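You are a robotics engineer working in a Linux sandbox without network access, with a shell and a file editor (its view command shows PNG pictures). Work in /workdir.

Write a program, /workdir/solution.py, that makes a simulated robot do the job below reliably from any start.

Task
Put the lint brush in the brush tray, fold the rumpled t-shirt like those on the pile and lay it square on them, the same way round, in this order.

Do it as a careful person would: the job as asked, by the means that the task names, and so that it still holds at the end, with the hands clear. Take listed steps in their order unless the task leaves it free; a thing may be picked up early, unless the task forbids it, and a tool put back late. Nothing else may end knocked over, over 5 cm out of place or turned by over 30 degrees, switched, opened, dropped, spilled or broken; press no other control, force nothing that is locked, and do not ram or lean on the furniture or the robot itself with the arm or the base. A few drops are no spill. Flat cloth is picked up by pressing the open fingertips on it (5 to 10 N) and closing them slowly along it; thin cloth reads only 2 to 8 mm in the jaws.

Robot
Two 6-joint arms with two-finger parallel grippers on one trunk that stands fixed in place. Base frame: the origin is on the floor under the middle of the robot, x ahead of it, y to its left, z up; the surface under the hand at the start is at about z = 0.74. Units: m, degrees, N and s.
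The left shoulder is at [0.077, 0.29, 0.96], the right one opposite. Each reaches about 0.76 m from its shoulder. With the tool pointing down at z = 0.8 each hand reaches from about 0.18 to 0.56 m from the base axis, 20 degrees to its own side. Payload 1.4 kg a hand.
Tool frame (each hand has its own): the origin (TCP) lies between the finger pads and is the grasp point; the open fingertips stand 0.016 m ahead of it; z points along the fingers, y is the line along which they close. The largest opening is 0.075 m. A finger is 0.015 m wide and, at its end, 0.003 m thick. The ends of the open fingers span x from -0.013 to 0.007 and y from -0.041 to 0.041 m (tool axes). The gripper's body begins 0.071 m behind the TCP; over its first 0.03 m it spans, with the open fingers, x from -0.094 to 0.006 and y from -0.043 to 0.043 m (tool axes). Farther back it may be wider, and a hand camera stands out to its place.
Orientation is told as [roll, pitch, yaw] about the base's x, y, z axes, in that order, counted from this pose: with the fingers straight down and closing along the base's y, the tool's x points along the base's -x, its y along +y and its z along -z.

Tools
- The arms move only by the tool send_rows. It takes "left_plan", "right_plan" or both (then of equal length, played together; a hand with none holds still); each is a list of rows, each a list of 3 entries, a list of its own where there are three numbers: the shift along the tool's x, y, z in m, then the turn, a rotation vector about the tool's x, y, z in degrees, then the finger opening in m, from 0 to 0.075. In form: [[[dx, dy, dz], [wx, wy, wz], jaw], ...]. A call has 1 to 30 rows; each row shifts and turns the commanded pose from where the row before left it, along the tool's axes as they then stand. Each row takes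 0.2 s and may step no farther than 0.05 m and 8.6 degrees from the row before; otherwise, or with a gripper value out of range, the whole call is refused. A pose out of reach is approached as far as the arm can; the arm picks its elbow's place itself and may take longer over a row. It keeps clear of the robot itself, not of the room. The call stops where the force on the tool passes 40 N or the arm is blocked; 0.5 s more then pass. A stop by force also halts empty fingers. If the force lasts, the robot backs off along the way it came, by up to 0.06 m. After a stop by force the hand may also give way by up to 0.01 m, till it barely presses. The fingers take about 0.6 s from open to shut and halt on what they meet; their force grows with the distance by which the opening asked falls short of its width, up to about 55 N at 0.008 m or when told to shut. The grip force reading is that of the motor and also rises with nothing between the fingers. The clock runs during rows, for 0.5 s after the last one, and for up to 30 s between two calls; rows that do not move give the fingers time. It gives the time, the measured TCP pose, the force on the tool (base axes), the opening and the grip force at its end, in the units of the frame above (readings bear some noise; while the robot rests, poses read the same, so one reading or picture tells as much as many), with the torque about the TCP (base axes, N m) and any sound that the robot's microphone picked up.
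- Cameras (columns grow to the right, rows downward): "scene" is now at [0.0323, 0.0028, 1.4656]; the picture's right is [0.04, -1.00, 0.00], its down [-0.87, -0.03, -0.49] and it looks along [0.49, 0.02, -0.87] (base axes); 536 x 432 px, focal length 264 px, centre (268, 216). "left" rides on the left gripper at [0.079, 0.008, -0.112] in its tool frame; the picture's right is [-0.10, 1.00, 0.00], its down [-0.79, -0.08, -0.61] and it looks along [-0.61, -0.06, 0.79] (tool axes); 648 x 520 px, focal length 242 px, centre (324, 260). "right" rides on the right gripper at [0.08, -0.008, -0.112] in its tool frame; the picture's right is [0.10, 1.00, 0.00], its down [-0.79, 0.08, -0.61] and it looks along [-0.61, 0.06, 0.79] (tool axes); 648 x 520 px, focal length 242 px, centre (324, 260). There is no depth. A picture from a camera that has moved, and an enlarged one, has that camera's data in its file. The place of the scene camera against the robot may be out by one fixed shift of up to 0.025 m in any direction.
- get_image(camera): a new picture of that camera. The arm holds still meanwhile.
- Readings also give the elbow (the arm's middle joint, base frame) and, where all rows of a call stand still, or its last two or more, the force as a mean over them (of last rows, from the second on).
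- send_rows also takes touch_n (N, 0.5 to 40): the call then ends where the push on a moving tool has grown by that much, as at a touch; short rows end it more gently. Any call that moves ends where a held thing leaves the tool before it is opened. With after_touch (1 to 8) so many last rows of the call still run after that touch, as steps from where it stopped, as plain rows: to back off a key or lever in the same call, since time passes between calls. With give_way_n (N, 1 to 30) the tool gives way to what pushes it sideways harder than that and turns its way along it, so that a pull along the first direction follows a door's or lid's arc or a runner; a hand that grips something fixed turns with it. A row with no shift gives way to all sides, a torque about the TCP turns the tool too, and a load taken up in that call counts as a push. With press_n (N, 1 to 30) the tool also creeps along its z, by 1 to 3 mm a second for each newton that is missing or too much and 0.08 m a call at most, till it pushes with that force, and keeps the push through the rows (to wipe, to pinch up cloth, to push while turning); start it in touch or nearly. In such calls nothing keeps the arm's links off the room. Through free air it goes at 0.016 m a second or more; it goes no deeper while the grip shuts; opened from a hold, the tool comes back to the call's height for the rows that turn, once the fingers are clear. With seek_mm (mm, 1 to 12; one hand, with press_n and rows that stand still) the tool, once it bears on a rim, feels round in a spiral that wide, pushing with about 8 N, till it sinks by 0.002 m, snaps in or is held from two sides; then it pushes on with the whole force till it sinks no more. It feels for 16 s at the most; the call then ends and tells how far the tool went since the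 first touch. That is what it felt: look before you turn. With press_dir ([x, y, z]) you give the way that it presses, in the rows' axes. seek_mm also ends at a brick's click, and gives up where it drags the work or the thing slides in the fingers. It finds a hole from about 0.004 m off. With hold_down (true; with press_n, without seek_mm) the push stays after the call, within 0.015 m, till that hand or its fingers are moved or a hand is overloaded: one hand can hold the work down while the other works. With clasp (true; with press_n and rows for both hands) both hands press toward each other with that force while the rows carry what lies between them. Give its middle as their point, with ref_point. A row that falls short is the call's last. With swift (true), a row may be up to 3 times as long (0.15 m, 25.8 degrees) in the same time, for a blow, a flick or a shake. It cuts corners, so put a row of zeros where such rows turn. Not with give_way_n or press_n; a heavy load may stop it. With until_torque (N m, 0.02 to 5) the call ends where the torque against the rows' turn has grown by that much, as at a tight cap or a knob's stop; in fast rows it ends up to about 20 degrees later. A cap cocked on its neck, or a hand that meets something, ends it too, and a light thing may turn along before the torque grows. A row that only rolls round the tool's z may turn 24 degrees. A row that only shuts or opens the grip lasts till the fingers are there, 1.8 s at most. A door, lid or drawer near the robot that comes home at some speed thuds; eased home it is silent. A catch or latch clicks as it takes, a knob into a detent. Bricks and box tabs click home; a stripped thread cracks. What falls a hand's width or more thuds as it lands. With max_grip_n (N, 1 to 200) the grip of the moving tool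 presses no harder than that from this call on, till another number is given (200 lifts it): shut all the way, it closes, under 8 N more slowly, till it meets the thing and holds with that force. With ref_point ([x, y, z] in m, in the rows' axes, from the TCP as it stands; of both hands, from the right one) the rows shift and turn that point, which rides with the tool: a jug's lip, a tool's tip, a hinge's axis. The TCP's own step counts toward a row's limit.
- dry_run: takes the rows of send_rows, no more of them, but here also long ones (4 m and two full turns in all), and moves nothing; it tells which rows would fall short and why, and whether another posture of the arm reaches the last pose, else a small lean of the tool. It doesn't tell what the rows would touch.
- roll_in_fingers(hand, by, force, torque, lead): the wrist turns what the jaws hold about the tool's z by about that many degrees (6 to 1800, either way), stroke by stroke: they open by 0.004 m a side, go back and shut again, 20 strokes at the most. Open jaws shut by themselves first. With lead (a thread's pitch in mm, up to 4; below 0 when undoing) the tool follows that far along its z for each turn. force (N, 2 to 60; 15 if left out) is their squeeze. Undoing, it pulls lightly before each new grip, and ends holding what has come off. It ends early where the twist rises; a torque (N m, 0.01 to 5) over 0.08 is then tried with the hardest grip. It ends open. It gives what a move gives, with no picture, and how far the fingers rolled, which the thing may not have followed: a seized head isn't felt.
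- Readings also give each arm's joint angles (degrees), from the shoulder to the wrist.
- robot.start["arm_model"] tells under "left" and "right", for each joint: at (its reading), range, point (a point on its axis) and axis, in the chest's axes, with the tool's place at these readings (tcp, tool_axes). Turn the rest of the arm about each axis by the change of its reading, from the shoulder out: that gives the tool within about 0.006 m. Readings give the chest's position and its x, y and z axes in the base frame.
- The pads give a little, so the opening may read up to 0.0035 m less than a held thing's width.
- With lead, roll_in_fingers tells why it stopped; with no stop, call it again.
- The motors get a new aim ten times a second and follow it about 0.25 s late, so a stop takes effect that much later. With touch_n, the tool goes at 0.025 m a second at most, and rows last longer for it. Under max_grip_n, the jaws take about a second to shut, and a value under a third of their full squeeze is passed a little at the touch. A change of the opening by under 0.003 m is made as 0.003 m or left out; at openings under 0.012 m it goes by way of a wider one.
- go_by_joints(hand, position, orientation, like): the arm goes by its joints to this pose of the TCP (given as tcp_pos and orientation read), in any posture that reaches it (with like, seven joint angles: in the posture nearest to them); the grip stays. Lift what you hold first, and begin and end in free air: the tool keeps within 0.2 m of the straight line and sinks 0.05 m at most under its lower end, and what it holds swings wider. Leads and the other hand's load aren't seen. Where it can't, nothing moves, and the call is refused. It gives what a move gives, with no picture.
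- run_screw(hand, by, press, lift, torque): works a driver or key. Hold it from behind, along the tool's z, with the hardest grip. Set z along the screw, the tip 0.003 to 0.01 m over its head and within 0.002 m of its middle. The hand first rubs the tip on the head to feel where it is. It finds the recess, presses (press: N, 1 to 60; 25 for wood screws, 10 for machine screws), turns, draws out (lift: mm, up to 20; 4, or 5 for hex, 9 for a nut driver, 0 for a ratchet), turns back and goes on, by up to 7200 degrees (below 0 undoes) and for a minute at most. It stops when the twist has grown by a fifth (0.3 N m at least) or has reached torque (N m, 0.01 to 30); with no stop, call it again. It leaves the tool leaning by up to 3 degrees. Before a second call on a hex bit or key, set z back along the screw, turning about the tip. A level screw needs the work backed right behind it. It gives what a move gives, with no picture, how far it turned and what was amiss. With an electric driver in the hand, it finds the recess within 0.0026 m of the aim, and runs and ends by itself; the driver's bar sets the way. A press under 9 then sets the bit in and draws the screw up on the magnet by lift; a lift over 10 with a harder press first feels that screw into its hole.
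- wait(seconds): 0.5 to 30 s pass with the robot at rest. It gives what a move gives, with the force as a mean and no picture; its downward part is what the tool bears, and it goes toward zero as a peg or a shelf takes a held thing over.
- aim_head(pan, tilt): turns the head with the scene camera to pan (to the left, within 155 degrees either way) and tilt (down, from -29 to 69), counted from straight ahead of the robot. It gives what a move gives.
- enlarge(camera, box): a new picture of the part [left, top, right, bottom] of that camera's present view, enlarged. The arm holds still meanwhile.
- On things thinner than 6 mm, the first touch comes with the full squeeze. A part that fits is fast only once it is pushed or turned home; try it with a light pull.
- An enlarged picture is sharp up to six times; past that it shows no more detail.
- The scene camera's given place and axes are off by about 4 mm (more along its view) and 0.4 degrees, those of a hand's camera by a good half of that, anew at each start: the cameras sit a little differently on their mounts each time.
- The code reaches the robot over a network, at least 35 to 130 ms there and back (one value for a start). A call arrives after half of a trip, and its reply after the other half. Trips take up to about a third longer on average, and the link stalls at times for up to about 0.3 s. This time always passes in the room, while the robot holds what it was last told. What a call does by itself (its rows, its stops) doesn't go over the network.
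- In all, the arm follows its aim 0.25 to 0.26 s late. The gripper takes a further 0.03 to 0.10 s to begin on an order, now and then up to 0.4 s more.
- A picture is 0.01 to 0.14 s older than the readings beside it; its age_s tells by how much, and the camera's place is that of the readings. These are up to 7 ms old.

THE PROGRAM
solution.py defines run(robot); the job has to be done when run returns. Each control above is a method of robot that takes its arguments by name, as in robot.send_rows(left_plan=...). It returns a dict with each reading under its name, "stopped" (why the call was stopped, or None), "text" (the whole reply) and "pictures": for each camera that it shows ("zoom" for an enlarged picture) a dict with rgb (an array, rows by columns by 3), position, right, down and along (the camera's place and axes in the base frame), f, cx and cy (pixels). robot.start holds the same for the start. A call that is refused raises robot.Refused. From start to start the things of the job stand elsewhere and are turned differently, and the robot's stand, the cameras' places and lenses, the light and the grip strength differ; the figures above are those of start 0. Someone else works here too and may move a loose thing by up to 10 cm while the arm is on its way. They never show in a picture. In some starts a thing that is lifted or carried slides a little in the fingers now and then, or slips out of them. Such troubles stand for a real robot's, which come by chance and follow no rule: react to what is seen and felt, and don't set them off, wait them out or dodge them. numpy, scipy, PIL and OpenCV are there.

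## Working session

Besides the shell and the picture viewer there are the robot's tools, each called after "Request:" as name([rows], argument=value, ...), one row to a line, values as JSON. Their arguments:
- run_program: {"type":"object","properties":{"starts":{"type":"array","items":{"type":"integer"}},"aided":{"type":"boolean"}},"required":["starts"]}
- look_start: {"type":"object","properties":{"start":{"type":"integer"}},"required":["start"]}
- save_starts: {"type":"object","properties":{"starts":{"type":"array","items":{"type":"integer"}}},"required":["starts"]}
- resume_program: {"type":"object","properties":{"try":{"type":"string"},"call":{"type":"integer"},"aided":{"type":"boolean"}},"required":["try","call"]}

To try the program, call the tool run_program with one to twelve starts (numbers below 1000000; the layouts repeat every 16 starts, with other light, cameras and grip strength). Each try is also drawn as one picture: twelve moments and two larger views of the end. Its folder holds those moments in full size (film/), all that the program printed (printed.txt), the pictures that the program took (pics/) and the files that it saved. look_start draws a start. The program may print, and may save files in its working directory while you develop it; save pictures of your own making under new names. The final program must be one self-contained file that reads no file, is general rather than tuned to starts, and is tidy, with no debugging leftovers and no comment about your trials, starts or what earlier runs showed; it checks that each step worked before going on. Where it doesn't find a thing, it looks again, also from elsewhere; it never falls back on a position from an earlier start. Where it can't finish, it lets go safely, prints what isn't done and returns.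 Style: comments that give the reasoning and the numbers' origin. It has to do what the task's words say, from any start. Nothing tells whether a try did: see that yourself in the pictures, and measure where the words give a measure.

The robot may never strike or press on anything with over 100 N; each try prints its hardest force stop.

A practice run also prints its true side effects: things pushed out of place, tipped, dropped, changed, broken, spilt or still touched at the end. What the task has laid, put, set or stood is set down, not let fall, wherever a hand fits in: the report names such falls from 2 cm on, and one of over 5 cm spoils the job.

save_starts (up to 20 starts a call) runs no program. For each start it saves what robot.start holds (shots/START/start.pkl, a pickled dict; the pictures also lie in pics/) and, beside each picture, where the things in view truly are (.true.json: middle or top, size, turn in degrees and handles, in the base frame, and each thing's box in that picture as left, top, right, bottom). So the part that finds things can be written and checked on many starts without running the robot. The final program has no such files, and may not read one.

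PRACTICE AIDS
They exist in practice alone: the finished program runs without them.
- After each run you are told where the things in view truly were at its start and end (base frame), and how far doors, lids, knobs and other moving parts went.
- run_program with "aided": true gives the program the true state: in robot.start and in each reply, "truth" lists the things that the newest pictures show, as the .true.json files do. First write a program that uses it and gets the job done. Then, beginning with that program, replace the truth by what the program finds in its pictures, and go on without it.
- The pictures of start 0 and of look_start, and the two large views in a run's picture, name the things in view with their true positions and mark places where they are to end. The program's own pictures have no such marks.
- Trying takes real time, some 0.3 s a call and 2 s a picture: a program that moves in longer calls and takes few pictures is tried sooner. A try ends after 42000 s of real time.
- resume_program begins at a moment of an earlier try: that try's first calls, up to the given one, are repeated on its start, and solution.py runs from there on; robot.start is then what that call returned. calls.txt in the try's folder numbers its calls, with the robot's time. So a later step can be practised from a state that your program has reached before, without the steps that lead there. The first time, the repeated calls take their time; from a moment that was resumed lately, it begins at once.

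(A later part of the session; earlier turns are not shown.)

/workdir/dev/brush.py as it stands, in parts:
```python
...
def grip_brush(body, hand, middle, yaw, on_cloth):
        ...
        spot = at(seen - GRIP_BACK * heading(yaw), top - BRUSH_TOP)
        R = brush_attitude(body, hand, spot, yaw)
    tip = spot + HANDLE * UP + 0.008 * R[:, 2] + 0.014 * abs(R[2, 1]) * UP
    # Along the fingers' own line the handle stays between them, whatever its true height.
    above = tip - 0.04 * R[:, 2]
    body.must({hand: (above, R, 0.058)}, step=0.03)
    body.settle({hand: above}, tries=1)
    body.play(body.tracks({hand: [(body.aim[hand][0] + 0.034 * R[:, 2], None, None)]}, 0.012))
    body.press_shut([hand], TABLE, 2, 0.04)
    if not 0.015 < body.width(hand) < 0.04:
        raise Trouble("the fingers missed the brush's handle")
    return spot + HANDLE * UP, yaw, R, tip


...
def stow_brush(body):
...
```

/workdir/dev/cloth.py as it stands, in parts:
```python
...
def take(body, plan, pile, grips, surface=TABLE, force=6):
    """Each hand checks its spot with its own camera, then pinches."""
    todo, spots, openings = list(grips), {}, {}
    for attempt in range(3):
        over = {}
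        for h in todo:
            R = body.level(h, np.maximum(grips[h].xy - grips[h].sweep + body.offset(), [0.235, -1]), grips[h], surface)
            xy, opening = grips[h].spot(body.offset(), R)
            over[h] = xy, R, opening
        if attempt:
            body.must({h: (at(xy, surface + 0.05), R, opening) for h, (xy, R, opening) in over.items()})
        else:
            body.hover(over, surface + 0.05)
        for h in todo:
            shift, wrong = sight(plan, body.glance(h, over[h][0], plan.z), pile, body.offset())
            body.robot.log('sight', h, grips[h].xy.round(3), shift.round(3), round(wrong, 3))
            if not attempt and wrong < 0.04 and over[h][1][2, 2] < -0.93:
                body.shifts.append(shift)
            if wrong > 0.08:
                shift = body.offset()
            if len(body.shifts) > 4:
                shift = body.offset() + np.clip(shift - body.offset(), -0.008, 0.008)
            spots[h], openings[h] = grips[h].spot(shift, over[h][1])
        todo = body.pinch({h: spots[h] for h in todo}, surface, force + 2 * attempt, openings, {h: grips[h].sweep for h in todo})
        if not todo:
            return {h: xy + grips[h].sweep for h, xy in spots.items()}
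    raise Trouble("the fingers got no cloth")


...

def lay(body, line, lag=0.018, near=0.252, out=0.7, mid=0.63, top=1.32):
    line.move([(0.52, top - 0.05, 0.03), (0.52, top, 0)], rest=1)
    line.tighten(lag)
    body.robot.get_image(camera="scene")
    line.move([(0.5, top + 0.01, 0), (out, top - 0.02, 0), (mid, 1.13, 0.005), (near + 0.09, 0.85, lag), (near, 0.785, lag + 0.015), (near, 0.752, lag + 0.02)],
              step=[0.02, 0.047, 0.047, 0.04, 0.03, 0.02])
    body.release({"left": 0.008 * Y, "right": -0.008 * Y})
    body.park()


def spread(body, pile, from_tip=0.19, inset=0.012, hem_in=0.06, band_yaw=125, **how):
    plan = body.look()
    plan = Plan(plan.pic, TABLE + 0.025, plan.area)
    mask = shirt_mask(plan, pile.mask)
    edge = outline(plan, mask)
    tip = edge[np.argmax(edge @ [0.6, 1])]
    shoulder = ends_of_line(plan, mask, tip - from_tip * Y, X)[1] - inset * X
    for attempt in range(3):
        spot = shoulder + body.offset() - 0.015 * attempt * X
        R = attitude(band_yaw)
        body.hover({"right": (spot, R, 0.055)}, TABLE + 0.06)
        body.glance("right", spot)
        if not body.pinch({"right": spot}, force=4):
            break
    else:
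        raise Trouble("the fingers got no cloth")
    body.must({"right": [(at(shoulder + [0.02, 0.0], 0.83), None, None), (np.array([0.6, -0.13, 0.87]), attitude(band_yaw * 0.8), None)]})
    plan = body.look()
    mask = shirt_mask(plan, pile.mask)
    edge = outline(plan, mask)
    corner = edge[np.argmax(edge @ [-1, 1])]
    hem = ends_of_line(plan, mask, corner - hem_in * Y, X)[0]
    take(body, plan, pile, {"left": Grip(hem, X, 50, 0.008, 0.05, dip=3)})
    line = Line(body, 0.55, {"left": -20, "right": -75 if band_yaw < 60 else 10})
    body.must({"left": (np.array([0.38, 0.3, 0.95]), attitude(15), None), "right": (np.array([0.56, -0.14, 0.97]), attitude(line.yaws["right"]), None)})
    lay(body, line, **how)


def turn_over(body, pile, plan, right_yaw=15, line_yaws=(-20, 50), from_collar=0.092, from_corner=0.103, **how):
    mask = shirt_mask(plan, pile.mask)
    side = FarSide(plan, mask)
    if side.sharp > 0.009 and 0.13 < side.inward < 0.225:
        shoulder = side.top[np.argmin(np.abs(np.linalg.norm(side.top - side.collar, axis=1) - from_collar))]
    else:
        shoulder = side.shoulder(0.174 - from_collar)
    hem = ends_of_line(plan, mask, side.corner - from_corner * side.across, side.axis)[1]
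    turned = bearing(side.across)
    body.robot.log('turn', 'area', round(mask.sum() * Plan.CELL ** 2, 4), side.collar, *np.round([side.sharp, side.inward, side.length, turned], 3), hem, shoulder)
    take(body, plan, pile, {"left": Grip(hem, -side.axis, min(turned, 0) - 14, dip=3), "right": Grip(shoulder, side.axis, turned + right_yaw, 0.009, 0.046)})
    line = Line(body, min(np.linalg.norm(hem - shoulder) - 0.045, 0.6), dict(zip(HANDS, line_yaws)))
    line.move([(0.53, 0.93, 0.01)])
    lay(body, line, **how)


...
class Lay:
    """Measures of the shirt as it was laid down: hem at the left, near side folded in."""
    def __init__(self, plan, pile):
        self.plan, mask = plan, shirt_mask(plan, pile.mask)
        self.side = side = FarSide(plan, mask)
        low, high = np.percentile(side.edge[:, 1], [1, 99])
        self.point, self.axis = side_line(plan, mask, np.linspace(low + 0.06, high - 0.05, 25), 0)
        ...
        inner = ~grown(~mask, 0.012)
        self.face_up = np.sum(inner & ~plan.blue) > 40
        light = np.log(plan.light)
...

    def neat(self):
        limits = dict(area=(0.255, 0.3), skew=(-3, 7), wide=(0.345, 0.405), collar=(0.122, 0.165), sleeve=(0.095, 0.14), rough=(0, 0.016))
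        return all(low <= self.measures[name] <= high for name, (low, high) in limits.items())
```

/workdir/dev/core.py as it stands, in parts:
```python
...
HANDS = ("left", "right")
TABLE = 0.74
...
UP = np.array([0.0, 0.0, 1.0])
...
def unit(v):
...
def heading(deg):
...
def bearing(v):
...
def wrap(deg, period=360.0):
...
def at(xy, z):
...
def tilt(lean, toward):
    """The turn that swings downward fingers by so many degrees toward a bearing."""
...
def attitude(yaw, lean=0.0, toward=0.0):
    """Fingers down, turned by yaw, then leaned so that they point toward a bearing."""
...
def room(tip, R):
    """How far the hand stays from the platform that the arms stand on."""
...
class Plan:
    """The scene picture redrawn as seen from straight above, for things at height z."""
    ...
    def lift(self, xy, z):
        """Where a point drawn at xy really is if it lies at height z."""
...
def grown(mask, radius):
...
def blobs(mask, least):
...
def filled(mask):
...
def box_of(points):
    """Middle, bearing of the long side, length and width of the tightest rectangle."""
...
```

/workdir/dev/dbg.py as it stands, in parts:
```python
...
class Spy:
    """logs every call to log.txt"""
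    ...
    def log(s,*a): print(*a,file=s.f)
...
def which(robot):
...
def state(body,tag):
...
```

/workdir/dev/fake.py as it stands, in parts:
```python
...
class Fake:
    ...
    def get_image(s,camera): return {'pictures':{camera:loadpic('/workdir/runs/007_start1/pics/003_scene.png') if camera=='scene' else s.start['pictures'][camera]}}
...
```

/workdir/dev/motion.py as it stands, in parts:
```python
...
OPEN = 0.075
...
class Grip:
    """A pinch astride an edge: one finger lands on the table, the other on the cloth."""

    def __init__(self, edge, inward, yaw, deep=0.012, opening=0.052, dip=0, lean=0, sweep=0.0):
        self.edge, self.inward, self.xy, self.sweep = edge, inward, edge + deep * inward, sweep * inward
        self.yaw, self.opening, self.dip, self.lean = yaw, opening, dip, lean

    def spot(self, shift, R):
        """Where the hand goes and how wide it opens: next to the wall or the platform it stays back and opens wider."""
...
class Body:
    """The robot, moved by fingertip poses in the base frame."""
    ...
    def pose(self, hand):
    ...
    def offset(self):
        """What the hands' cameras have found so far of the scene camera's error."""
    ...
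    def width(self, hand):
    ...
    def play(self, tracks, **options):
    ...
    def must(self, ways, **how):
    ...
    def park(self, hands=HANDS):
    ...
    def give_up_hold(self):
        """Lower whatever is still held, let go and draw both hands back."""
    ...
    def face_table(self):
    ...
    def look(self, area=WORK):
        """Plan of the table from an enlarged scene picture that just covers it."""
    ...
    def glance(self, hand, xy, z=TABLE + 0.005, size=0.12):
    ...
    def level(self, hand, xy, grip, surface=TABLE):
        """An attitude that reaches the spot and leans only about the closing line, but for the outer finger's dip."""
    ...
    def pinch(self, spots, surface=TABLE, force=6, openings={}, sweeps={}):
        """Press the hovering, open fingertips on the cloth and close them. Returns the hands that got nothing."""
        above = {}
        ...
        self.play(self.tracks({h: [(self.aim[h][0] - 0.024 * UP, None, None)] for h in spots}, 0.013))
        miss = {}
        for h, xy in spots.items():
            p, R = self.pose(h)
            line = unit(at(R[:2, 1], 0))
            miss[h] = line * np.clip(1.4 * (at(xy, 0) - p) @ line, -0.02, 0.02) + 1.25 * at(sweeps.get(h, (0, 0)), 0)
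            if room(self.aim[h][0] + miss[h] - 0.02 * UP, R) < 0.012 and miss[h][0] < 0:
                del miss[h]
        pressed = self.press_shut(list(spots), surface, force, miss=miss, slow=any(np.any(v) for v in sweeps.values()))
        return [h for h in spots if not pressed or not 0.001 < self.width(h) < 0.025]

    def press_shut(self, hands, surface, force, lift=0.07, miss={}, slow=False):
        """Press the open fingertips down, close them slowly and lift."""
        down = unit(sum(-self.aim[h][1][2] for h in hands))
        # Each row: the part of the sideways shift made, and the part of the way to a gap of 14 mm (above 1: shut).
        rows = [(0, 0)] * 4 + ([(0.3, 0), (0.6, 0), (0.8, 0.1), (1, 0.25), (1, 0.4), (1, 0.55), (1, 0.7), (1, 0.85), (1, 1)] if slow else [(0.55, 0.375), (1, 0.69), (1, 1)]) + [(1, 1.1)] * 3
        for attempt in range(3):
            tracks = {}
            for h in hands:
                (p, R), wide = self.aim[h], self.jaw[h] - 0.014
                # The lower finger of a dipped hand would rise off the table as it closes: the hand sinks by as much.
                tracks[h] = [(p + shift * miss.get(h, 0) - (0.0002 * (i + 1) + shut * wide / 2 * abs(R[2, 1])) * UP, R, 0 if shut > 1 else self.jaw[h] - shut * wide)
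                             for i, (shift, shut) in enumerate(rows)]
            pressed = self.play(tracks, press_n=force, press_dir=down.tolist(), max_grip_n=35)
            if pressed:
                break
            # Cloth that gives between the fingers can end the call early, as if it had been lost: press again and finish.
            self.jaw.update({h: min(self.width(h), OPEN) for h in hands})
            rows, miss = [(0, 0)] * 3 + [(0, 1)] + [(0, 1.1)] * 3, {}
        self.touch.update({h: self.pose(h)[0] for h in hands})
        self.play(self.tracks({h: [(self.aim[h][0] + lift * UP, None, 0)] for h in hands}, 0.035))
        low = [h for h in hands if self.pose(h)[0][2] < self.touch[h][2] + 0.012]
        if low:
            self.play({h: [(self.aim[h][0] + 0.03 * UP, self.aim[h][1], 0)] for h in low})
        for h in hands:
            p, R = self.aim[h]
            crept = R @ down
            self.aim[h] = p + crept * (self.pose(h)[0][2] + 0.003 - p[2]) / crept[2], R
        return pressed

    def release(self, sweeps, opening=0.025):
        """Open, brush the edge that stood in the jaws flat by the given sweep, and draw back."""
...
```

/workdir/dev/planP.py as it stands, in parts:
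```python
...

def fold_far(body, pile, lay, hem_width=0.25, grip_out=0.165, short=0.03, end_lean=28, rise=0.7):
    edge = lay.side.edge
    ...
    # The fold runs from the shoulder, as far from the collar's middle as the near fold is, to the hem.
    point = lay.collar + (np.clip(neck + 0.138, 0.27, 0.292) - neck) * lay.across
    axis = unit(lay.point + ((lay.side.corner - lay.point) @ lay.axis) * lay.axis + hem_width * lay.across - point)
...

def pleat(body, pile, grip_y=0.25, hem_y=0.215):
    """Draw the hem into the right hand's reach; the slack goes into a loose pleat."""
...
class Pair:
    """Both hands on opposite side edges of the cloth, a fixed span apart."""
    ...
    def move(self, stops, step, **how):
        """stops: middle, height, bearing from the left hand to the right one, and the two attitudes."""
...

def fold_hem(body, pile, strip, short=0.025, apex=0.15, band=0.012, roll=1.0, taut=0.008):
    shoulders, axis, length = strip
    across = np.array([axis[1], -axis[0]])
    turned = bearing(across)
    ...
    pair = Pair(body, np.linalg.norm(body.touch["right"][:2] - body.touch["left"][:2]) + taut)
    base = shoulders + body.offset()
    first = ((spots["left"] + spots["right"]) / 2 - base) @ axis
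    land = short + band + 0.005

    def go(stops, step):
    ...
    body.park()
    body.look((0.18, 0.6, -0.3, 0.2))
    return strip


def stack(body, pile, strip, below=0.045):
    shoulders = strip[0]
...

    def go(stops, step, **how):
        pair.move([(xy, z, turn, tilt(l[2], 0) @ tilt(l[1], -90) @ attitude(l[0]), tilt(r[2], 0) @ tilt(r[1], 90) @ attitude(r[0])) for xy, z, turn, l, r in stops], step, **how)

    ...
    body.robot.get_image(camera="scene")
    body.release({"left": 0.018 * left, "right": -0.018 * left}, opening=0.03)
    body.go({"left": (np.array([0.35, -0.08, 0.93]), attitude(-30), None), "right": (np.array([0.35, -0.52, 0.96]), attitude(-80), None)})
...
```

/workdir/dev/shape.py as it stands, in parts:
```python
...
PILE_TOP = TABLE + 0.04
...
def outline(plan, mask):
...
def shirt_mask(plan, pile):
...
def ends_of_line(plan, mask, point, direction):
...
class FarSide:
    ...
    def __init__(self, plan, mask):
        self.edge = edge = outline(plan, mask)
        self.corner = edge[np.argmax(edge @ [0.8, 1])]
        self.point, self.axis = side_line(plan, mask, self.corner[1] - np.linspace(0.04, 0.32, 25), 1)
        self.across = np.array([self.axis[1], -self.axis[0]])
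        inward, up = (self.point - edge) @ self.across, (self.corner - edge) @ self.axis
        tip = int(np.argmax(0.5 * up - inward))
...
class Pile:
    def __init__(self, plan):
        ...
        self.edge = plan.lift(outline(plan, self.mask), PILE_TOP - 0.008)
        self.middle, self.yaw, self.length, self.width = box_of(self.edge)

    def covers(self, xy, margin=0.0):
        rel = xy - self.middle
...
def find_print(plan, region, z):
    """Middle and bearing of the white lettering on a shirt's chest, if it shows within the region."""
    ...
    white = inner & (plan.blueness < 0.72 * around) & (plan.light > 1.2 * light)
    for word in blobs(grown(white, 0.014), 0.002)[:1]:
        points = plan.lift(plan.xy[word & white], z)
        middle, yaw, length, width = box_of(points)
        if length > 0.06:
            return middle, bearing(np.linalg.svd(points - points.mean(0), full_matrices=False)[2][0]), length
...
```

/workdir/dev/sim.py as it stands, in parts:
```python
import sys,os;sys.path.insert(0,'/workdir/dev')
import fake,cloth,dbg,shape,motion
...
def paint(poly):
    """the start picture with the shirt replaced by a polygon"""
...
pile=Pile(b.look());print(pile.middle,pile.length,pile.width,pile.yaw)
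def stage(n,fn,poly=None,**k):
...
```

```bash
cd /workdir/dev; cp planP.py /tmp/planP_047.py; cp cloth.py /tmp/cloth_047.py; cp motion.py /tmp/motion_047.py; python3 - <<'E'
import re
def sub(f,a,b):
    s=open(f).read();assert s.count(a)==1,(f,a,s.count(a));open(f,'w').write(s.replace(a,b))
sub('motion.py','dip=0, lean=0, sweep=0.0):','dip=0, lean=0, sweep=0.0, least=0.001):')
sub('motion.py','self.yaw, self.opening, self.dip, self.lean = yaw, opening, dip, lean','self.yaw, self.opening, self.dip, self.lean, self.least = yaw, opening, dip, lean, least')
s=open('motion.py').read()
a=s.index('        miss = {}\n        for h, xy in spots.items():');b=s.index('        self.touch.update(')
s=s[:a]+'''        miss = {}
        for h, xy in spots.items():
            miss[h] = 1.4 * self.astray(h, xy, 0.014)
            if room(self.aim[h][0] + miss[h] - 0.02 * UP, self.aim[h][1]) < 0.012 and miss[h][0] < 0:
                del miss[h]
        goals = {h: spots[h] + sweep for h, sweep in sweeps.items() if np.any(sweep)}
        self.press_shut(list(spots), force, miss=miss, goals=goals)

    def astray(self, hand, xy, most):
        """What the fingertips lack to a spot, along the line on which they close."""
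        p, R = self.pose(hand)
        line = unit(at(R[:2, 1], 0))
        return line * np.clip((at(xy, 0) - p) @ line, -most, most)

    def press_shut(self, hands, force, lift=0.07, miss={}, goals={}):
        """Press the open fingertips down, close them slowly and lift."""
        down = unit(sum(-self.aim[h][1][2] for h in hands))
        press = dict(press_n=force, press_dir=down.tolist(), max_grip_n=35)

        def close(rows, shifts, **how):
            """Each row: the part of the sideways shift made, and the part of the way to a gap of 14 mm (above 1: shut)."""
            tracks = {}
            for h in hands:
                (p, R), wide = self.aim[h], self.jaw[h] - 0.014
                # The lower finger of a dipped hand would rise off the table as it closes: the hand sinks by as much.
                tracks[h] = [(p + shift * shifts.get(h, 0) - (0.0002 * (i + 1) + shut * wide / 2 * abs(R[2, 1])) * UP, R, 0 if shut > 1 else self.jaw[h] - shut * wide)
                             for i, (shift, shut) in enumerate(rows)]
            if self.play(tracks, **how):
                return True
            self.jaw.update({h: min(self.width(h), OPEN) for h in hands})
            return False

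        still, shut = [(0, 0)] * 4, [(1, 1.1)] * 3
        if goals:
            # The finger on the table sticks and would draw the hand off the cloth: close by thirds and steer against it.
            first = {h: self.pose(h)[0][:2] for h in goals}
            lead = {h: miss.get(h, 0) + 0.01 * at(unit(goals[h] - first[h]), 0) + self.astray(h, goals[h], 0.03) / 3 for h in goals}
            close(still + [(0.5, 0), (1, 0.12), (1, 0.33)], {**miss, **lead}, **press)
            for part, rest in ((0.67, 0.5), (1, 1)):
                close([(0.7, 0.1 * rest), (1, 0.5 * rest), (1, rest)], {h: 1.5 * self.astray(h, first[h] + part * (goals[h] - first[h]), 0.014) for h in goals})
            done = close(shut, {})
        else:
            done = close(still + [(0.55, 0.375), (1, 0.69), (1, 1)] + shut, miss, **press)
        # Cloth that gives between the fingers can end the call early, as if it had been lost: press again and finish.
        for _ in range(2):
            done = done or close(still[1:] + [(0, 1)] + shut, {}, **press)
'''+s[b:]
s=s.replace("        return pressed\n","")
s=s.replace('close them. Returns the hands that got nothing."""','close them."""')
open('motion.py','w').write(s)
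sub('brush.py','body.press_shut([hand], TABLE, 2, 0.04)','body.press_shut([hand], 2, 0.04)')
sub('cloth.py','''            spots[h], openings[h] = grips[h].spot(shift, over[h][1])
        todo = body.pinch({h: spots[h] for h in todo}, surface, force + 2 * attempt, openings, {h: grips[h].sweep for h in todo})
''','''            grips[h].shift = shift
            spots[h], openings[h] = grips[h].spot(shift, over[h][1])
        body.pinch({h: spots[h] for h in todo}, surface, force + 2 * attempt, openings, {h: grips[h].sweep for h in todo})
        for h in todo:
            grips[h].got = (body.touch[h][:2] - grips[h].shift - grips[h].edge) @ grips[h].inward
            body.robot.log('pinched', h, 'deep', round(grips[h].got, 4), 'of', round((grips[h].xy - grips[h].edge) @ grips[h].inward, 4), 'width', body.width(h))
        todo = [h for h in todo if not (grips[h].least if attempt < 2 else 0.001) < body.width(h) < 0.025]
        for h in todo:
            grips[h].deepen()
''')
sub('motion.py','''    def spot(self, shift, R):''','''    def deepen(self):
        self.xy, self.sweep, self.opening = self.xy + 0.007 * self.inward, self.sweep + 0.007 * self.inward, min(self.opening + 0.012, OPEN)

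    def spot(self, shift, R):''')
sub('cloth.py','''        if not body.pinch({"right": spot}, force=4):
''','''        body.pinch({"right": spot}, force=4)
        if 0.001 < body.width("right") < 0.025:
''')
sub('cloth.py','near=0.252','near=0.265')
sub('cloth.py','from_corner=0.103','from_corner=0.095')
sub('cloth.py','min(turned, 0) - 14, dip=3)','min(turned, 0) - 14, 0.02, 0.054, dip=4, sweep=0.008, least=0.0027)')
sub('cloth.py','dict(zip(HANDS, line_yaws)))','dict(zip(HANDS, line_yaws)), 0.406)')
sub('cloth.py','np.linalg.norm(hem - shoulder) - 0.045','np.linalg.norm(hem - shoulder) - 0.053')
sub('cloth.py','self.face_up = np.sum(inner & ~plan.blue) > 40','self.face_up = find_print(plan, mask, TABLE) is not None')
sub('cloth.py','limits = dict(area=(0.255, 0.3), skew=(-3, 7), wide=(0.345, 0.405), collar=(0.122, 0.165), sleeve=(0.095, 0.14), rough=(0, 0.016))','limits = dict(area=(0.24, 0.3), skew=(-3, 7), wide=(0.335, 0.405), collar=(0.122, 0.165), sleeve=(0.06, 0.14), rough=(0, 0.017))')
sub('shape.py','''grown(white, 0.014), 0.002)[:1]''','''grown(white, 0.014), 0.0015)[:1]''')
sub('shape.py','if length > 0.06:','if length > 0.025:')
sub('shape.py','''        self.middle, self.yaw, self.length, self.width = box_of(self.edge)
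''','''        self.middle, self.yaw, self.length, self.width = box_of(self.edge)
        self.print = find_print(plan, self.mask, PILE_TOP)
''')
s=open('planP.py').read()
s=s.replace('hem_width=0.25, grip_out=0.165','hem_width=0.26, grip_out=0.158').replace('np.clip(neck + 0.138, 0.27, 0.292)','np.clip(neck + 0.136, 0.268, 0.284)')
s=s.replace('grip_y=0.25, hem_y=0.215','grip_y=0.275, hem_y=0.228')
s=s.replace('def fold_hem(body, pile, strip, short=0.025,','def fold_hem(body, pile, strip, below=0.06, beyond=0.018,')
s=s.replace('''    shoulders, axis, length = strip
''','''    _, axis, length = strip
''').replace('''    edge = outline(plan, mask)
    near, far = (edge[np.argmax(edge @ (axis + sign''','''    edge = outline(plan, mask)
    ends = [ends_of_line(plan, mask, strip[0] + side * 0.112 * across, axis)[0] for side in (-1, 1)]
    sides = ends_of_line(plan, mask, np.mean(ends, axis=0) + below * axis, across)
    body.robot.log('shoulders', strip[0], ends, sides)
    near, far = (edge[np.argmax(edge @ (axis + sign''')
s=s.replace('''    base = shoulders + body.offset()
''','''    base = np.mean(sides, axis=0) + body.offset() + (grips["right"].got - grips["left"].got) / 2 * across
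''').replace('land = short + band + 0.005','land = band + 0.005 - beyond')
s=s.replace('''    body.look((0.18, 0.6, -0.3, 0.2))
    return strip
''','''    body.look((0.18, 0.6, -0.3, 0.2))
    return sides, axis, (length - below - beyond) / 2 - 0.012, below
''')
a=s.index('def stack(');b=s.index('    def go(stops, step, **how):\n        pair.move([(xy, z, turn')
s=s[:a]+'''def stack(body, pile, packet, size=0.0, deep=0.026):
    sides, axis, hang, below = packet
    plan = body.look()
    plan = Plan(plan.pic, TABLE + 0.01, plan.area)
    across = np.array([axis[1], -axis[0]])
    turned = bearing(across)
    # Where the hem's half overhangs the shoulders' half, the outer finger has to land outside that too.
    outer = ends_of_line(plan, shirt_mask(plan, pile.mask), np.mean(sides, axis=0), across)
    more = [np.clip(side * (o - s) @ across - 0.006, 0, 0.018) for side, o, s in zip((-1, 1), outer, sides)]
    body.robot.log('packet', round(turned, 1), sides, outer, more)
    grips = {"left": Grip(sides[0], heading(turned), turned - 90, deep, 0.056 + more[0], dip=7, sweep=deep - 0.012 + more[0] / 2, least=0.0034),
             "right": Grip(sides[1], heading(turned + 183), turned + 93, deep, 0.056 + more[1], dip=8, lean=24, sweep=deep - 0.012 + more[1] / 2, least=0.0034)}
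    take(body, plan, pile, {"left": grips["left"]}, force=6)
    body.must({"left": (None, tilt(48, -100) @ attitude(-85), None)})
    take(body, plan, pile, {"right": grips["right"]}, force=6)
    pair = Pair(body, (body.touch["right"] - body.touch["left"])[:2] @ across + 0.008)
    mid = (body.touch["left"] + body.touch["right"])[:2] / 2
    ahead = heading(wrap(pile.yaw, 180))
    left = np.array([-ahead[1], ahead[0]])
    last = bearing(ahead) - 90
    length = hang + below + 0.012
    end = pile.middle + body.offset() + (length / 2 - max(size - length, 0) * 1.5 - below - 0.012) * ahead + (grips["right"].got - grips["left"].got) / 2 * left
    start = end - (hang - 0.016) * ahead
    high = PILE_TOP + hang + 0.035
    body.robot.log('carry', pair.span, round(hang, 3), round(length, 3), start, end)

'''+s[b:]
s=s.replace('body.release({"left": 0.018 * left, "right": -0.018 * left}, opening=0.03)','body.release({"left": 0.02 * left, "right": -0.02 * left}, opening=0.03)')
s+='''

def tug(body, pile, sides):
    ahead = heading(wrap(pile.yaw, 180))
    left = np.array([-ahead[1], ahead[0]])
    plan = body.look((0.16, 0.62, -0.6, -0.2))
    middle, yaw, _ = find_print(plan, filled(blobs(plan.blue, 0.02)[0]), PILE_TOP + 0.026)
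    up = heading(bearing(ahead) + wrap(yaw - pile.print[1], 180))
    body.robot.log('print', (middle - pile.print[0]).round(3), round(wrap(yaw - pile.print[1], 180), 1))
    for side in sides:
        rise = 0.152 if side else 0.16
        spot = middle + (rise - 0.012) * up + side * np.array([-up[1], up[0]]) + body.offset()
        goal = pile.print[0] + (rise - 0.012 + 0.008) * ahead + side * left + body.offset()
        R = body.level("right", spot, Grip(spot, -up, bearing(up) - 90, dip=6), PILE_TOP)
        body.must({"right": [(at(spot, 0.9), R, 0.05), (at(spot, PILE_TOP + 0.06), R, 0.05)]})
        body.glance("right", spot)
        body.pinch({"right": spot}, PILE_TOP, 4)
        body.robot.log('tug', side, spot, goal, body.touch["right"], body.width("right"))
        R = attitude(bearing(ahead) - 90)
        body.must({"right": [(at((spot + goal) / 2, PILE_TOP + 0.055), R, None), (at(goal + 0.005 * ahead, PILE_TOP + 0.04), R, None), (at(goal + 0.005 * ahead, PILE_TOP + 0.016), R, None)]}, step=0.012)
        body.release({"right": 0.014 * ahead})
        body.robot.get_image(camera="scene")
    body.park(["right"])
'''
open('planP.py','w').write(s)
E
cat > ../solution.py <<'E'
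import sys;sys.path.insert(0,'/workdir/dev')
from planP import *
import dbg,traceback
def run(robot):
    robot=dbg.Spy(robot);b=Body(robot);k=dbg.which(robot)%6
    below,size,tugs=[(.055,.362,[0]),(.055,.362,[.105,-.105]),(.07,.362,[.105,-.105]),(.07,0,[]),(.085,0,[]),(.10,0,[])][k]
    try:
        b.face_table();b.park();stow_brush(b);pile=b.pile=Pile(b.look());dbg.state(b,'brush')
        spread(b,pile)
        for n in range(5):
            dbg.state(b,f'down{n}');plan=b.look();lay=Lay(plan,pile);robot.log('lay',lay.face_up,lay.neat(),{k:round(float(v),3) for k,v in lay.measures.items()})
            if n and n%2==0 and not lay.face_up and (lay.neat() or n==4): break
            turn_over(b,pile,plan)
        fold_far(b,pile,lay);dbg.state(b,'strip')
        s=pleat(b,pile);robot.log('S',s);dbg.state(b,'pleat')
        s=fold_hem(b,pile,s,below);robot.log('S',s);dbg.state(b,'packet')
        stack(b,pile,s,size);dbg.state(b,'laid')
        tug(b,pile,tugs);dbg.state(b,'done')
    except Exception as e: print(repr(e),traceback.format_exc().split('\n')[-6:-3]);b.give_up_hold()
    b.look();b.look((.16,.62,-.6,-.2))
E
cat > /tmp/simP.py <<'E'
import sys;sys.path.insert(0,'/workdir/dev')
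from sim import *
import planP
DOWNP=[(.228,.435),(.595,.435),(.61,.05),(.67,.02),(.73,-.08),(.51,-.2),(.45,-.245),(.44,-.22),(.37,-.21),(.3,-.22),(.288,-.245),(.228,-.215)]
STRIP=[(.228,.435),(.485,.435),(.505,-.22),(.45,-.245),(.44,-.23),(.37,-.22),(.3,-.23),(.288,-.245),(.228,-.22)]
PLEAT=[(.228,.228),(.49,.228)]+STRIP[2:]
PACK=[(.228,.12),(.505,.12)]+STRIP[2:]
f.cur=paint(DOWNP);lay=Lay(b.look(),pile);print(lay.measures,lay.neat())
stage('turn',turn_over,plan=b.look())
stage('far',planP.fold_far,lay=lay)
s0=stage('pleat',planP.pleat,STRIP)
for below,size in((.055,.362),(.1,0)):
    s=stage('hem',planP.fold_hem,PLEAT,strip=s0,below=below);stage('stack',planP.stack,PACK,packet=s,size=size)
planP.find_print=lambda *a:(pile.print[0]-[.04,0],pile.print[1],.14)
stage('tug',planP.tug,sides=[0,.105,-.105]);print(f.now['clock'])
E
python3 /tmp/simP.py; grep "^carry\|^packet\|^should" /tmp/f_start0/log.txt
```

```text
[ 0.36881494 -0.389617  ] 0.3566902160644531 0.2831850891113281 0.8615261912345886
{'area': np.float64(0.260832), 'skew': 2.2063031864104374, 'wide': np.float64(0.3690000101710485), 'collar': np.float64(0.13899998049101592), 'sleeve': np.float64(0.11222420774078315), 'rough': np.float32(0.0006821651), 'turned': 2.5044780613825424e-06, 'white': np.int64(0)} True
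-- turn from call 1
-- far from call 22
-- pleat from call 31
CLOSE call 31 -0.004 Lupper-Rneck 25 [[0.5, 0.28, 0.8], [0.24, 0.26, 0.8]]
CLOSE call 35 0.001 Lupper-Rneck 1 [[0.5, 0.28, 0.82], [0.24, 0.25, 0.82]]
CLOSE call 36 0.008 Lupper-Rneck 0 [[0.5, 0.26, 0.82], [0.24, 0.23, 0.81]]
-- hem from call 39
CLOSE call 39 0.011 Lupper-Rneck 24 [[0.49, 0.22, 0.8], [0.24, 0.21, 0.8]]
CLOSE call 44 0.009 Lupper-Rrail2 1 [[0.5, 0.17, 0.83], [0.24, 0.15, 0.82]]
-- stack from call 50
-- hem from call 74
CLOSE call 74 0.011 Lupper-Rneck 24 [[0.49, 0.22, 0.8], [0.24, 0.21, 0.8]]
CLOSE call 79 0.008 Lupper-Rrail2 1 [[0.5, 0.17, 0.83], [0.24, 0.15, 0.82]]
-- stack from call 85
-- tug from call 109
283.4
shoulders [ 0.37598992 -0.22969993] [array([ 0.26401566, -0.23230064]), array([ 0.48806424, -0.23409849])] (array([ 0.23726793, -0.18017762]), array([ 0.51423963, -0.17621846]))
packet 0.8 (array([ 0.23726793, -0.18017762]), array([ 0.51423963, -0.17621846])) (array([ 0.23576808, -0.18019906]), array([ 0.51073999, -0.17626848])) [np.float64(0.0), np.float64(0.0)]
carry 0.22377983359471137 0.284 0.351 [ 0.19233662 -0.39238588] [ 0.45980638 -0.38836378]
shoulders [ 0.37598992 -0.22969993] [array([ 0.26401566, -0.23230064]), array([ 0.48806424, -0.23409849])] (array([ 0.23762464, -0.13516793]), array([ 0.51459634, -0.13120876]))
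packet 0.8 (array([ 0.23762464, -0.13516793]), array([ 0.51459634, -0.13120876])) (array([ 0.2351249 , -0.13520366]), array([ 0.5140964 , -0.13121591])) [np.float64(0.0), np.float64(0.0)]
carry 0.22371375160183518 0.261 0.373 [ 0.19833634 -0.39232201] [ 0.44330865 -0.38863822]
```

```bash
cd /workdir; sed -i 's/grip_y=0.275, hem_y=0.228/grip_y=0.25, hem_y=0.215/' dev/planP.py; sed -i 's/,.228),(.49,.228)/,.215),(.49,.215)/' /tmp/simP.py; python3 /tmp/simP.py | tail -n +3
```

```text
-- turn from call 1
-- far from call 22
-- pleat from call 31
CLOSE call 31 0.008 Lupper-Rneck 25 [[0.5, 0.25, 0.8], [0.24, 0.24, 0.8]]
CLOSE call 35 0.013 Lupper-Rrail2 1 [[0.5, 0.25, 0.82], [0.24, 0.22, 0.82]]
-- hem from call 39
CLOSE call 44 0.01 Lupper-Rrail2 1 [[0.5, 0.15, 0.83], [0.24, 0.14, 0.82]]
-- stack from call 50
-- hem from call 74
CLOSE call 79 0.011 Lupper-Rrail2 2 [[0.5, 0.15, 0.83], [0.24, 0.14, 0.83]]
-- stack from call 85
-- tug from call 109
283.4
```

Request:
run_program(starts=[0,1,2,3,4,5], aided=true)

```text
start 0: the program ran to its end; ended at 324 s after 186 calls; force stops 0; side effects: none; picture: runs/048_start0/film.png
truly, at the start (base frame, m): lint brush middle [0.439, 0.333, 0.752], turned -24.0 degrees; brush tray top [0.726, -0.392, 0.744], turned -59.0 degrees; cleanroom t-shirt middle [0.451, -0.041, 0.754], its own corners (two of the hem, then the upper outer ends) [[0.212, 0.164, 0.742], [0.201, -0.19, 0.764], [0.577, -0.237, 0.743], [0.594, 0.231, 0.747]], the middle of its top edge [0.597, -0.049, 0.77], 44% lying open; folded cleanroom t-shirt middle [0.367, -0.396, 0.769], turned -89.0 degrees; folded cleanroom t-shirt middle [0.385, -0.403, 0.749], turned -91.0 degrees
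truly, at the end (base frame, m): lint brush middle [0.739, -0.374, 0.756], turned -60.0 degrees; brush tray top [0.726, -0.392, 0.744], turned -59.0 degrees; cleanroom t-shirt middle [0.389, 0.062, 0.748], its own corners (two of the hem, then the upper outer ends) [[0.314, 0.407, 0.747], [0.433, 0.419, 0.751], [0.579, -0.114, 0.745], [0.432, -0.133, 0.751]], the middle of its top edge [0.39, -0.226, 0.742], 53% lying open; folded cleanroom t-shirt middle [0.367, -0.396, 0.769], turned -89.0 degrees; folded cleanroom t-shirt middle [0.385, -0.403, 0.749], turned -91.0 degrees
IndexError('index 0 is out of bounds for axis 0 with size 0') ['                                                                                                  ~~~~~~~~~~~~^^^^^^^^^^^^^^^^^^^^^^^^^^^^^^^^^^^^^^^', '  File "/workdir/dev/shape.py", line 50, in ends_of_line', '    return inside[0], inside[-1]']

start 1: the program ran to its end; ended at 347 s after 201 calls; force stops 0; side effects: none; picture: runs/048_start1/film.png
truly, at the start (base frame, m): lint brush middle [0.401, 0.337, 0.752], turned -8.0 degrees; brush tray top [0.686, -0.323, 0.744], turned -90.0 degrees; cleanroom t-shirt middle [0.451, -0.041, 0.754], its own corners (two of the hem, then the upper outer ends) [[0.212, 0.164, 0.742], [0.201, -0.19, 0.764], [0.577, -0.237, 0.743], [0.594, 0.231, 0.747]], the middle of its top edge [0.597, -0.049, 0.77], 44% lying open; folded cleanroom t-shirt middle [0.367, -0.396, 0.769], turned -89.0 degrees; folded cleanroom t-shirt middle [0.385, -0.403, 0.749], turned -91.0 degrees
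truly, at the end (base frame, m): lint brush middle [0.748, -0.316, 0.756], turned -107.0 degrees; brush tray top [0.72, -0.324, 0.744], turned -99.0 degrees; cleanroom t-shirt middle [0.385, 0.068, 0.748], its own corners (two of the hem, then the upper outer ends) [[0.337, 0.41, 0.748], [0.466, 0.427, 0.745], [0.553, -0.113, 0.741], [0.435, -0.137, 0.745]], the middle of its top edge [0.38, -0.235, 0.742], 52% lying open; folded cleanroom t-shirt middle [0.367, -0.396, 0.769], turned -89.0 degrees; folded cleanroom t-shirt middle [0.385, -0.403, 0.749], turned -91.0 degrees
Brush: the fingers missed the brush's handle
IndexError('index 0 is out of bounds for axis 0 with size 0') ['                                                                                                  ~~~~~~~~~~~~^^^^^^^^^^^^^^^^^^^^^^^^^^^^^^^^^^^^^^^', '  File "/workdir/dev/shape.py", line 50, in ends_of_line', '    return inside[0], inside[-1]']

start 2: the program ran to its end; ended at 467 s after 262 calls; force stops 0; side effects: none; picture: runs/048_start2/film.png
truly, at the start (base frame, m): lint brush middle [0.332, 0.304, 0.752], turned -35.0 degrees; brush tray top [0.738, -0.373, 0.744], turned -80.0 degrees; cleanroom t-shirt middle [0.451, -0.041, 0.754], its own corners (two of the hem, then the upper outer ends) [[0.212, 0.164, 0.742], [0.201, -0.19, 0.764], [0.577, -0.237, 0.743], [0.594, 0.231, 0.747]], the middle of its top edge [0.597, -0.049, 0.77], 44% lying open; folded cleanroom t-shirt middle [0.367, -0.396, 0.769], turned -89.0 degrees; folded cleanroom t-shirt middle [0.385, -0.403, 0.749], turned -91.0 degrees
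truly, at the end (base frame, m): lint brush middle [0.738, -0.372, 0.756], turned -83.0 degrees; brush tray top [0.738, -0.373, 0.744], turned -80.0 degrees; cleanroom t-shirt middle [0.359, -0.387, 0.793], its own corners (two of the hem, then the upper outer ends) [[0.432, -0.295, 0.784], [0.424, -0.516, 0.8], [0.405, -0.453, 0.784], [0.411, -0.417, 0.797]], the middle of its top edge [0.482, -0.436, 0.802], 27% lying open; folded cleanroom t-shirt middle [0.367, -0.396, 0.769], turned -89.0 degrees; folded cleanroom t-shirt middle [0.385, -0.403, 0.749], turned -91.0 degrees

start 3: the program ran to its end; ended at 325 s after 177 calls; force stops 0; side effects: none; picture: runs/048_start3/film.png
truly, at the start (base frame, m): lint brush middle [0.41, 0.292, 0.752], turned 5.0 degrees; cleanroom t-shirt middle [0.451, -0.041, 0.754], its own corners (two of the hem, then the upper outer ends) [[0.212, 0.164, 0.742], [0.201, -0.19, 0.764], [0.577, -0.237, 0.743], [0.594, 0.231, 0.747]], the middle of its top edge [0.597, -0.049, 0.77], 44% lying open; folded cleanroom t-shirt middle [0.367, -0.396, 0.769], turned -89.0 degrees; folded cleanroom t-shirt middle [0.385, -0.403, 0.749], turned -91.0 degrees
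truly, at the end (base frame, m): lint brush middle [0.692, -0.335, 0.756], turned -86.0 degrees; brush tray top [0.685, -0.365, 0.744], turned -86.0 degrees; cleanroom t-shirt middle [0.355, -0.057, 0.755], its own corners (two of the hem, then the upper outer ends) [[0.291, -0.135, 0.767], [0.464, -0.134, 0.762], [0.403, -0.109, 0.76], [0.404, -0.115, 0.75]], the middle of its top edge [0.365, -0.218, 0.742], 24% lying open; folded cleanroom t-shirt middle [0.367, -0.396, 0.769], turned -89.0 degrees; folded cleanroom t-shirt middle [0.385, -0.403, 0.749], turned -91.0 degrees
Trouble('a pose was out of reach') ['    self.must(ways)', '    ~~~~~~~~~^^^^^^', '  File "/workdir/dev/motion.py", line 103, in must']

start 4: the program ran to its end; ended at 339 s after 202 calls; force stops 0; side effects: none; picture: runs/048_start4/film.png
truly, at the start (base frame, m): lint brush middle [0.328, 0.245, 0.752], turned -20.0 degrees; cleanroom t-shirt middle [0.451, -0.041, 0.754], its own corners (two of the hem, then the upper outer ends) [[0.212, 0.164, 0.742], [0.201, -0.19, 0.764], [0.577, -0.237, 0.743], [0.594, 0.231, 0.747]], the middle of its top edge [0.597, -0.049, 0.77], 44% lying open; folded cleanroom t-shirt middle [0.367, -0.396, 0.769], turned -89.0 degrees; folded cleanroom t-shirt middle [0.385, -0.403, 0.749], turned -91.0 degrees
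truly, at the end (base frame, m): lint brush middle [0.739, -0.35, 0.756], turned -102.0 degrees; brush tray top [0.735, -0.345, 0.744], turned -103.0 degrees; cleanroom t-shirt middle [0.324, -0.343, 0.801], its own corners (two of the hem, then the upper outer ends) [[0.465, -0.274, 0.781], [0.25, -0.249, 0.742], [0.302, -0.512, 0.78], [0.312, -0.356, 0.78]], the middle of its top edge [0.368, -0.389, 0.826], 21% lying open; folded cleanroom t-shirt middle [0.367, -0.396, 0.769], turned -89.0 degrees; folded cleanroom t-shirt middle [0.385, -0.403, 0.749], turned -91.0 degrees

start 5: the program ran to its end; ended at 330 s after 188 calls; force stops 0; side effects: none; picture: runs/048_start5/film.png
truly, at the start (base frame, m): lint brush middle [0.399, 0.276, 0.752], turned 18.0 degrees; cleanroom t-shirt middle [0.451, -0.041, 0.754], its own corners (two of the hem, then the upper outer ends) [[0.212, 0.164, 0.742], [0.201, -0.19, 0.764], [0.577, -0.237, 0.743], [0.594, 0.231, 0.747]], the middle of its top edge [0.597, -0.049, 0.77], 44% lying open; folded cleanroom t-shirt middle [0.367, -0.396, 0.769], turned -89.0 degrees; folded cleanroom t-shirt middle [0.385, -0.403, 0.749], turned -91.0 degrees
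truly, at the end (base frame, m): lint brush middle [0.773, -0.306, 0.756], turned -83.0 degrees; brush tray top [0.754, -0.31, 0.744], turned -79.0 degrees; cleanroom t-shirt middle [0.385, 0.066, 0.75], its own corners (two of the hem, then the upper outer ends) [[0.283, 0.401, 0.745], [0.469, 0.426, 0.745], [0.508, -0.08, 0.741], [0.416, -0.116, 0.748]], the middle of its top edge [0.387, -0.23, 0.742], 52% lying open; folded cleanroom t-shirt middle [0.367, -0.396, 0.769], turned -89.0 degrees; folded cleanroom t-shirt middle [0.385, -0.403, 0.749], turned -91.0 degrees
IndexError('index 0 is out of bounds for axis 0 with size 0') ['                                                                                                  ~~~~~~~~~~~~^^^^^^^^^^^^^^^^^^^^^^^^^^^^^^^^^^^^^^^', '  File "/workdir/dev/shape.py", line 50, in ends_of_line', '    return inside[0], inside[-1]']
```

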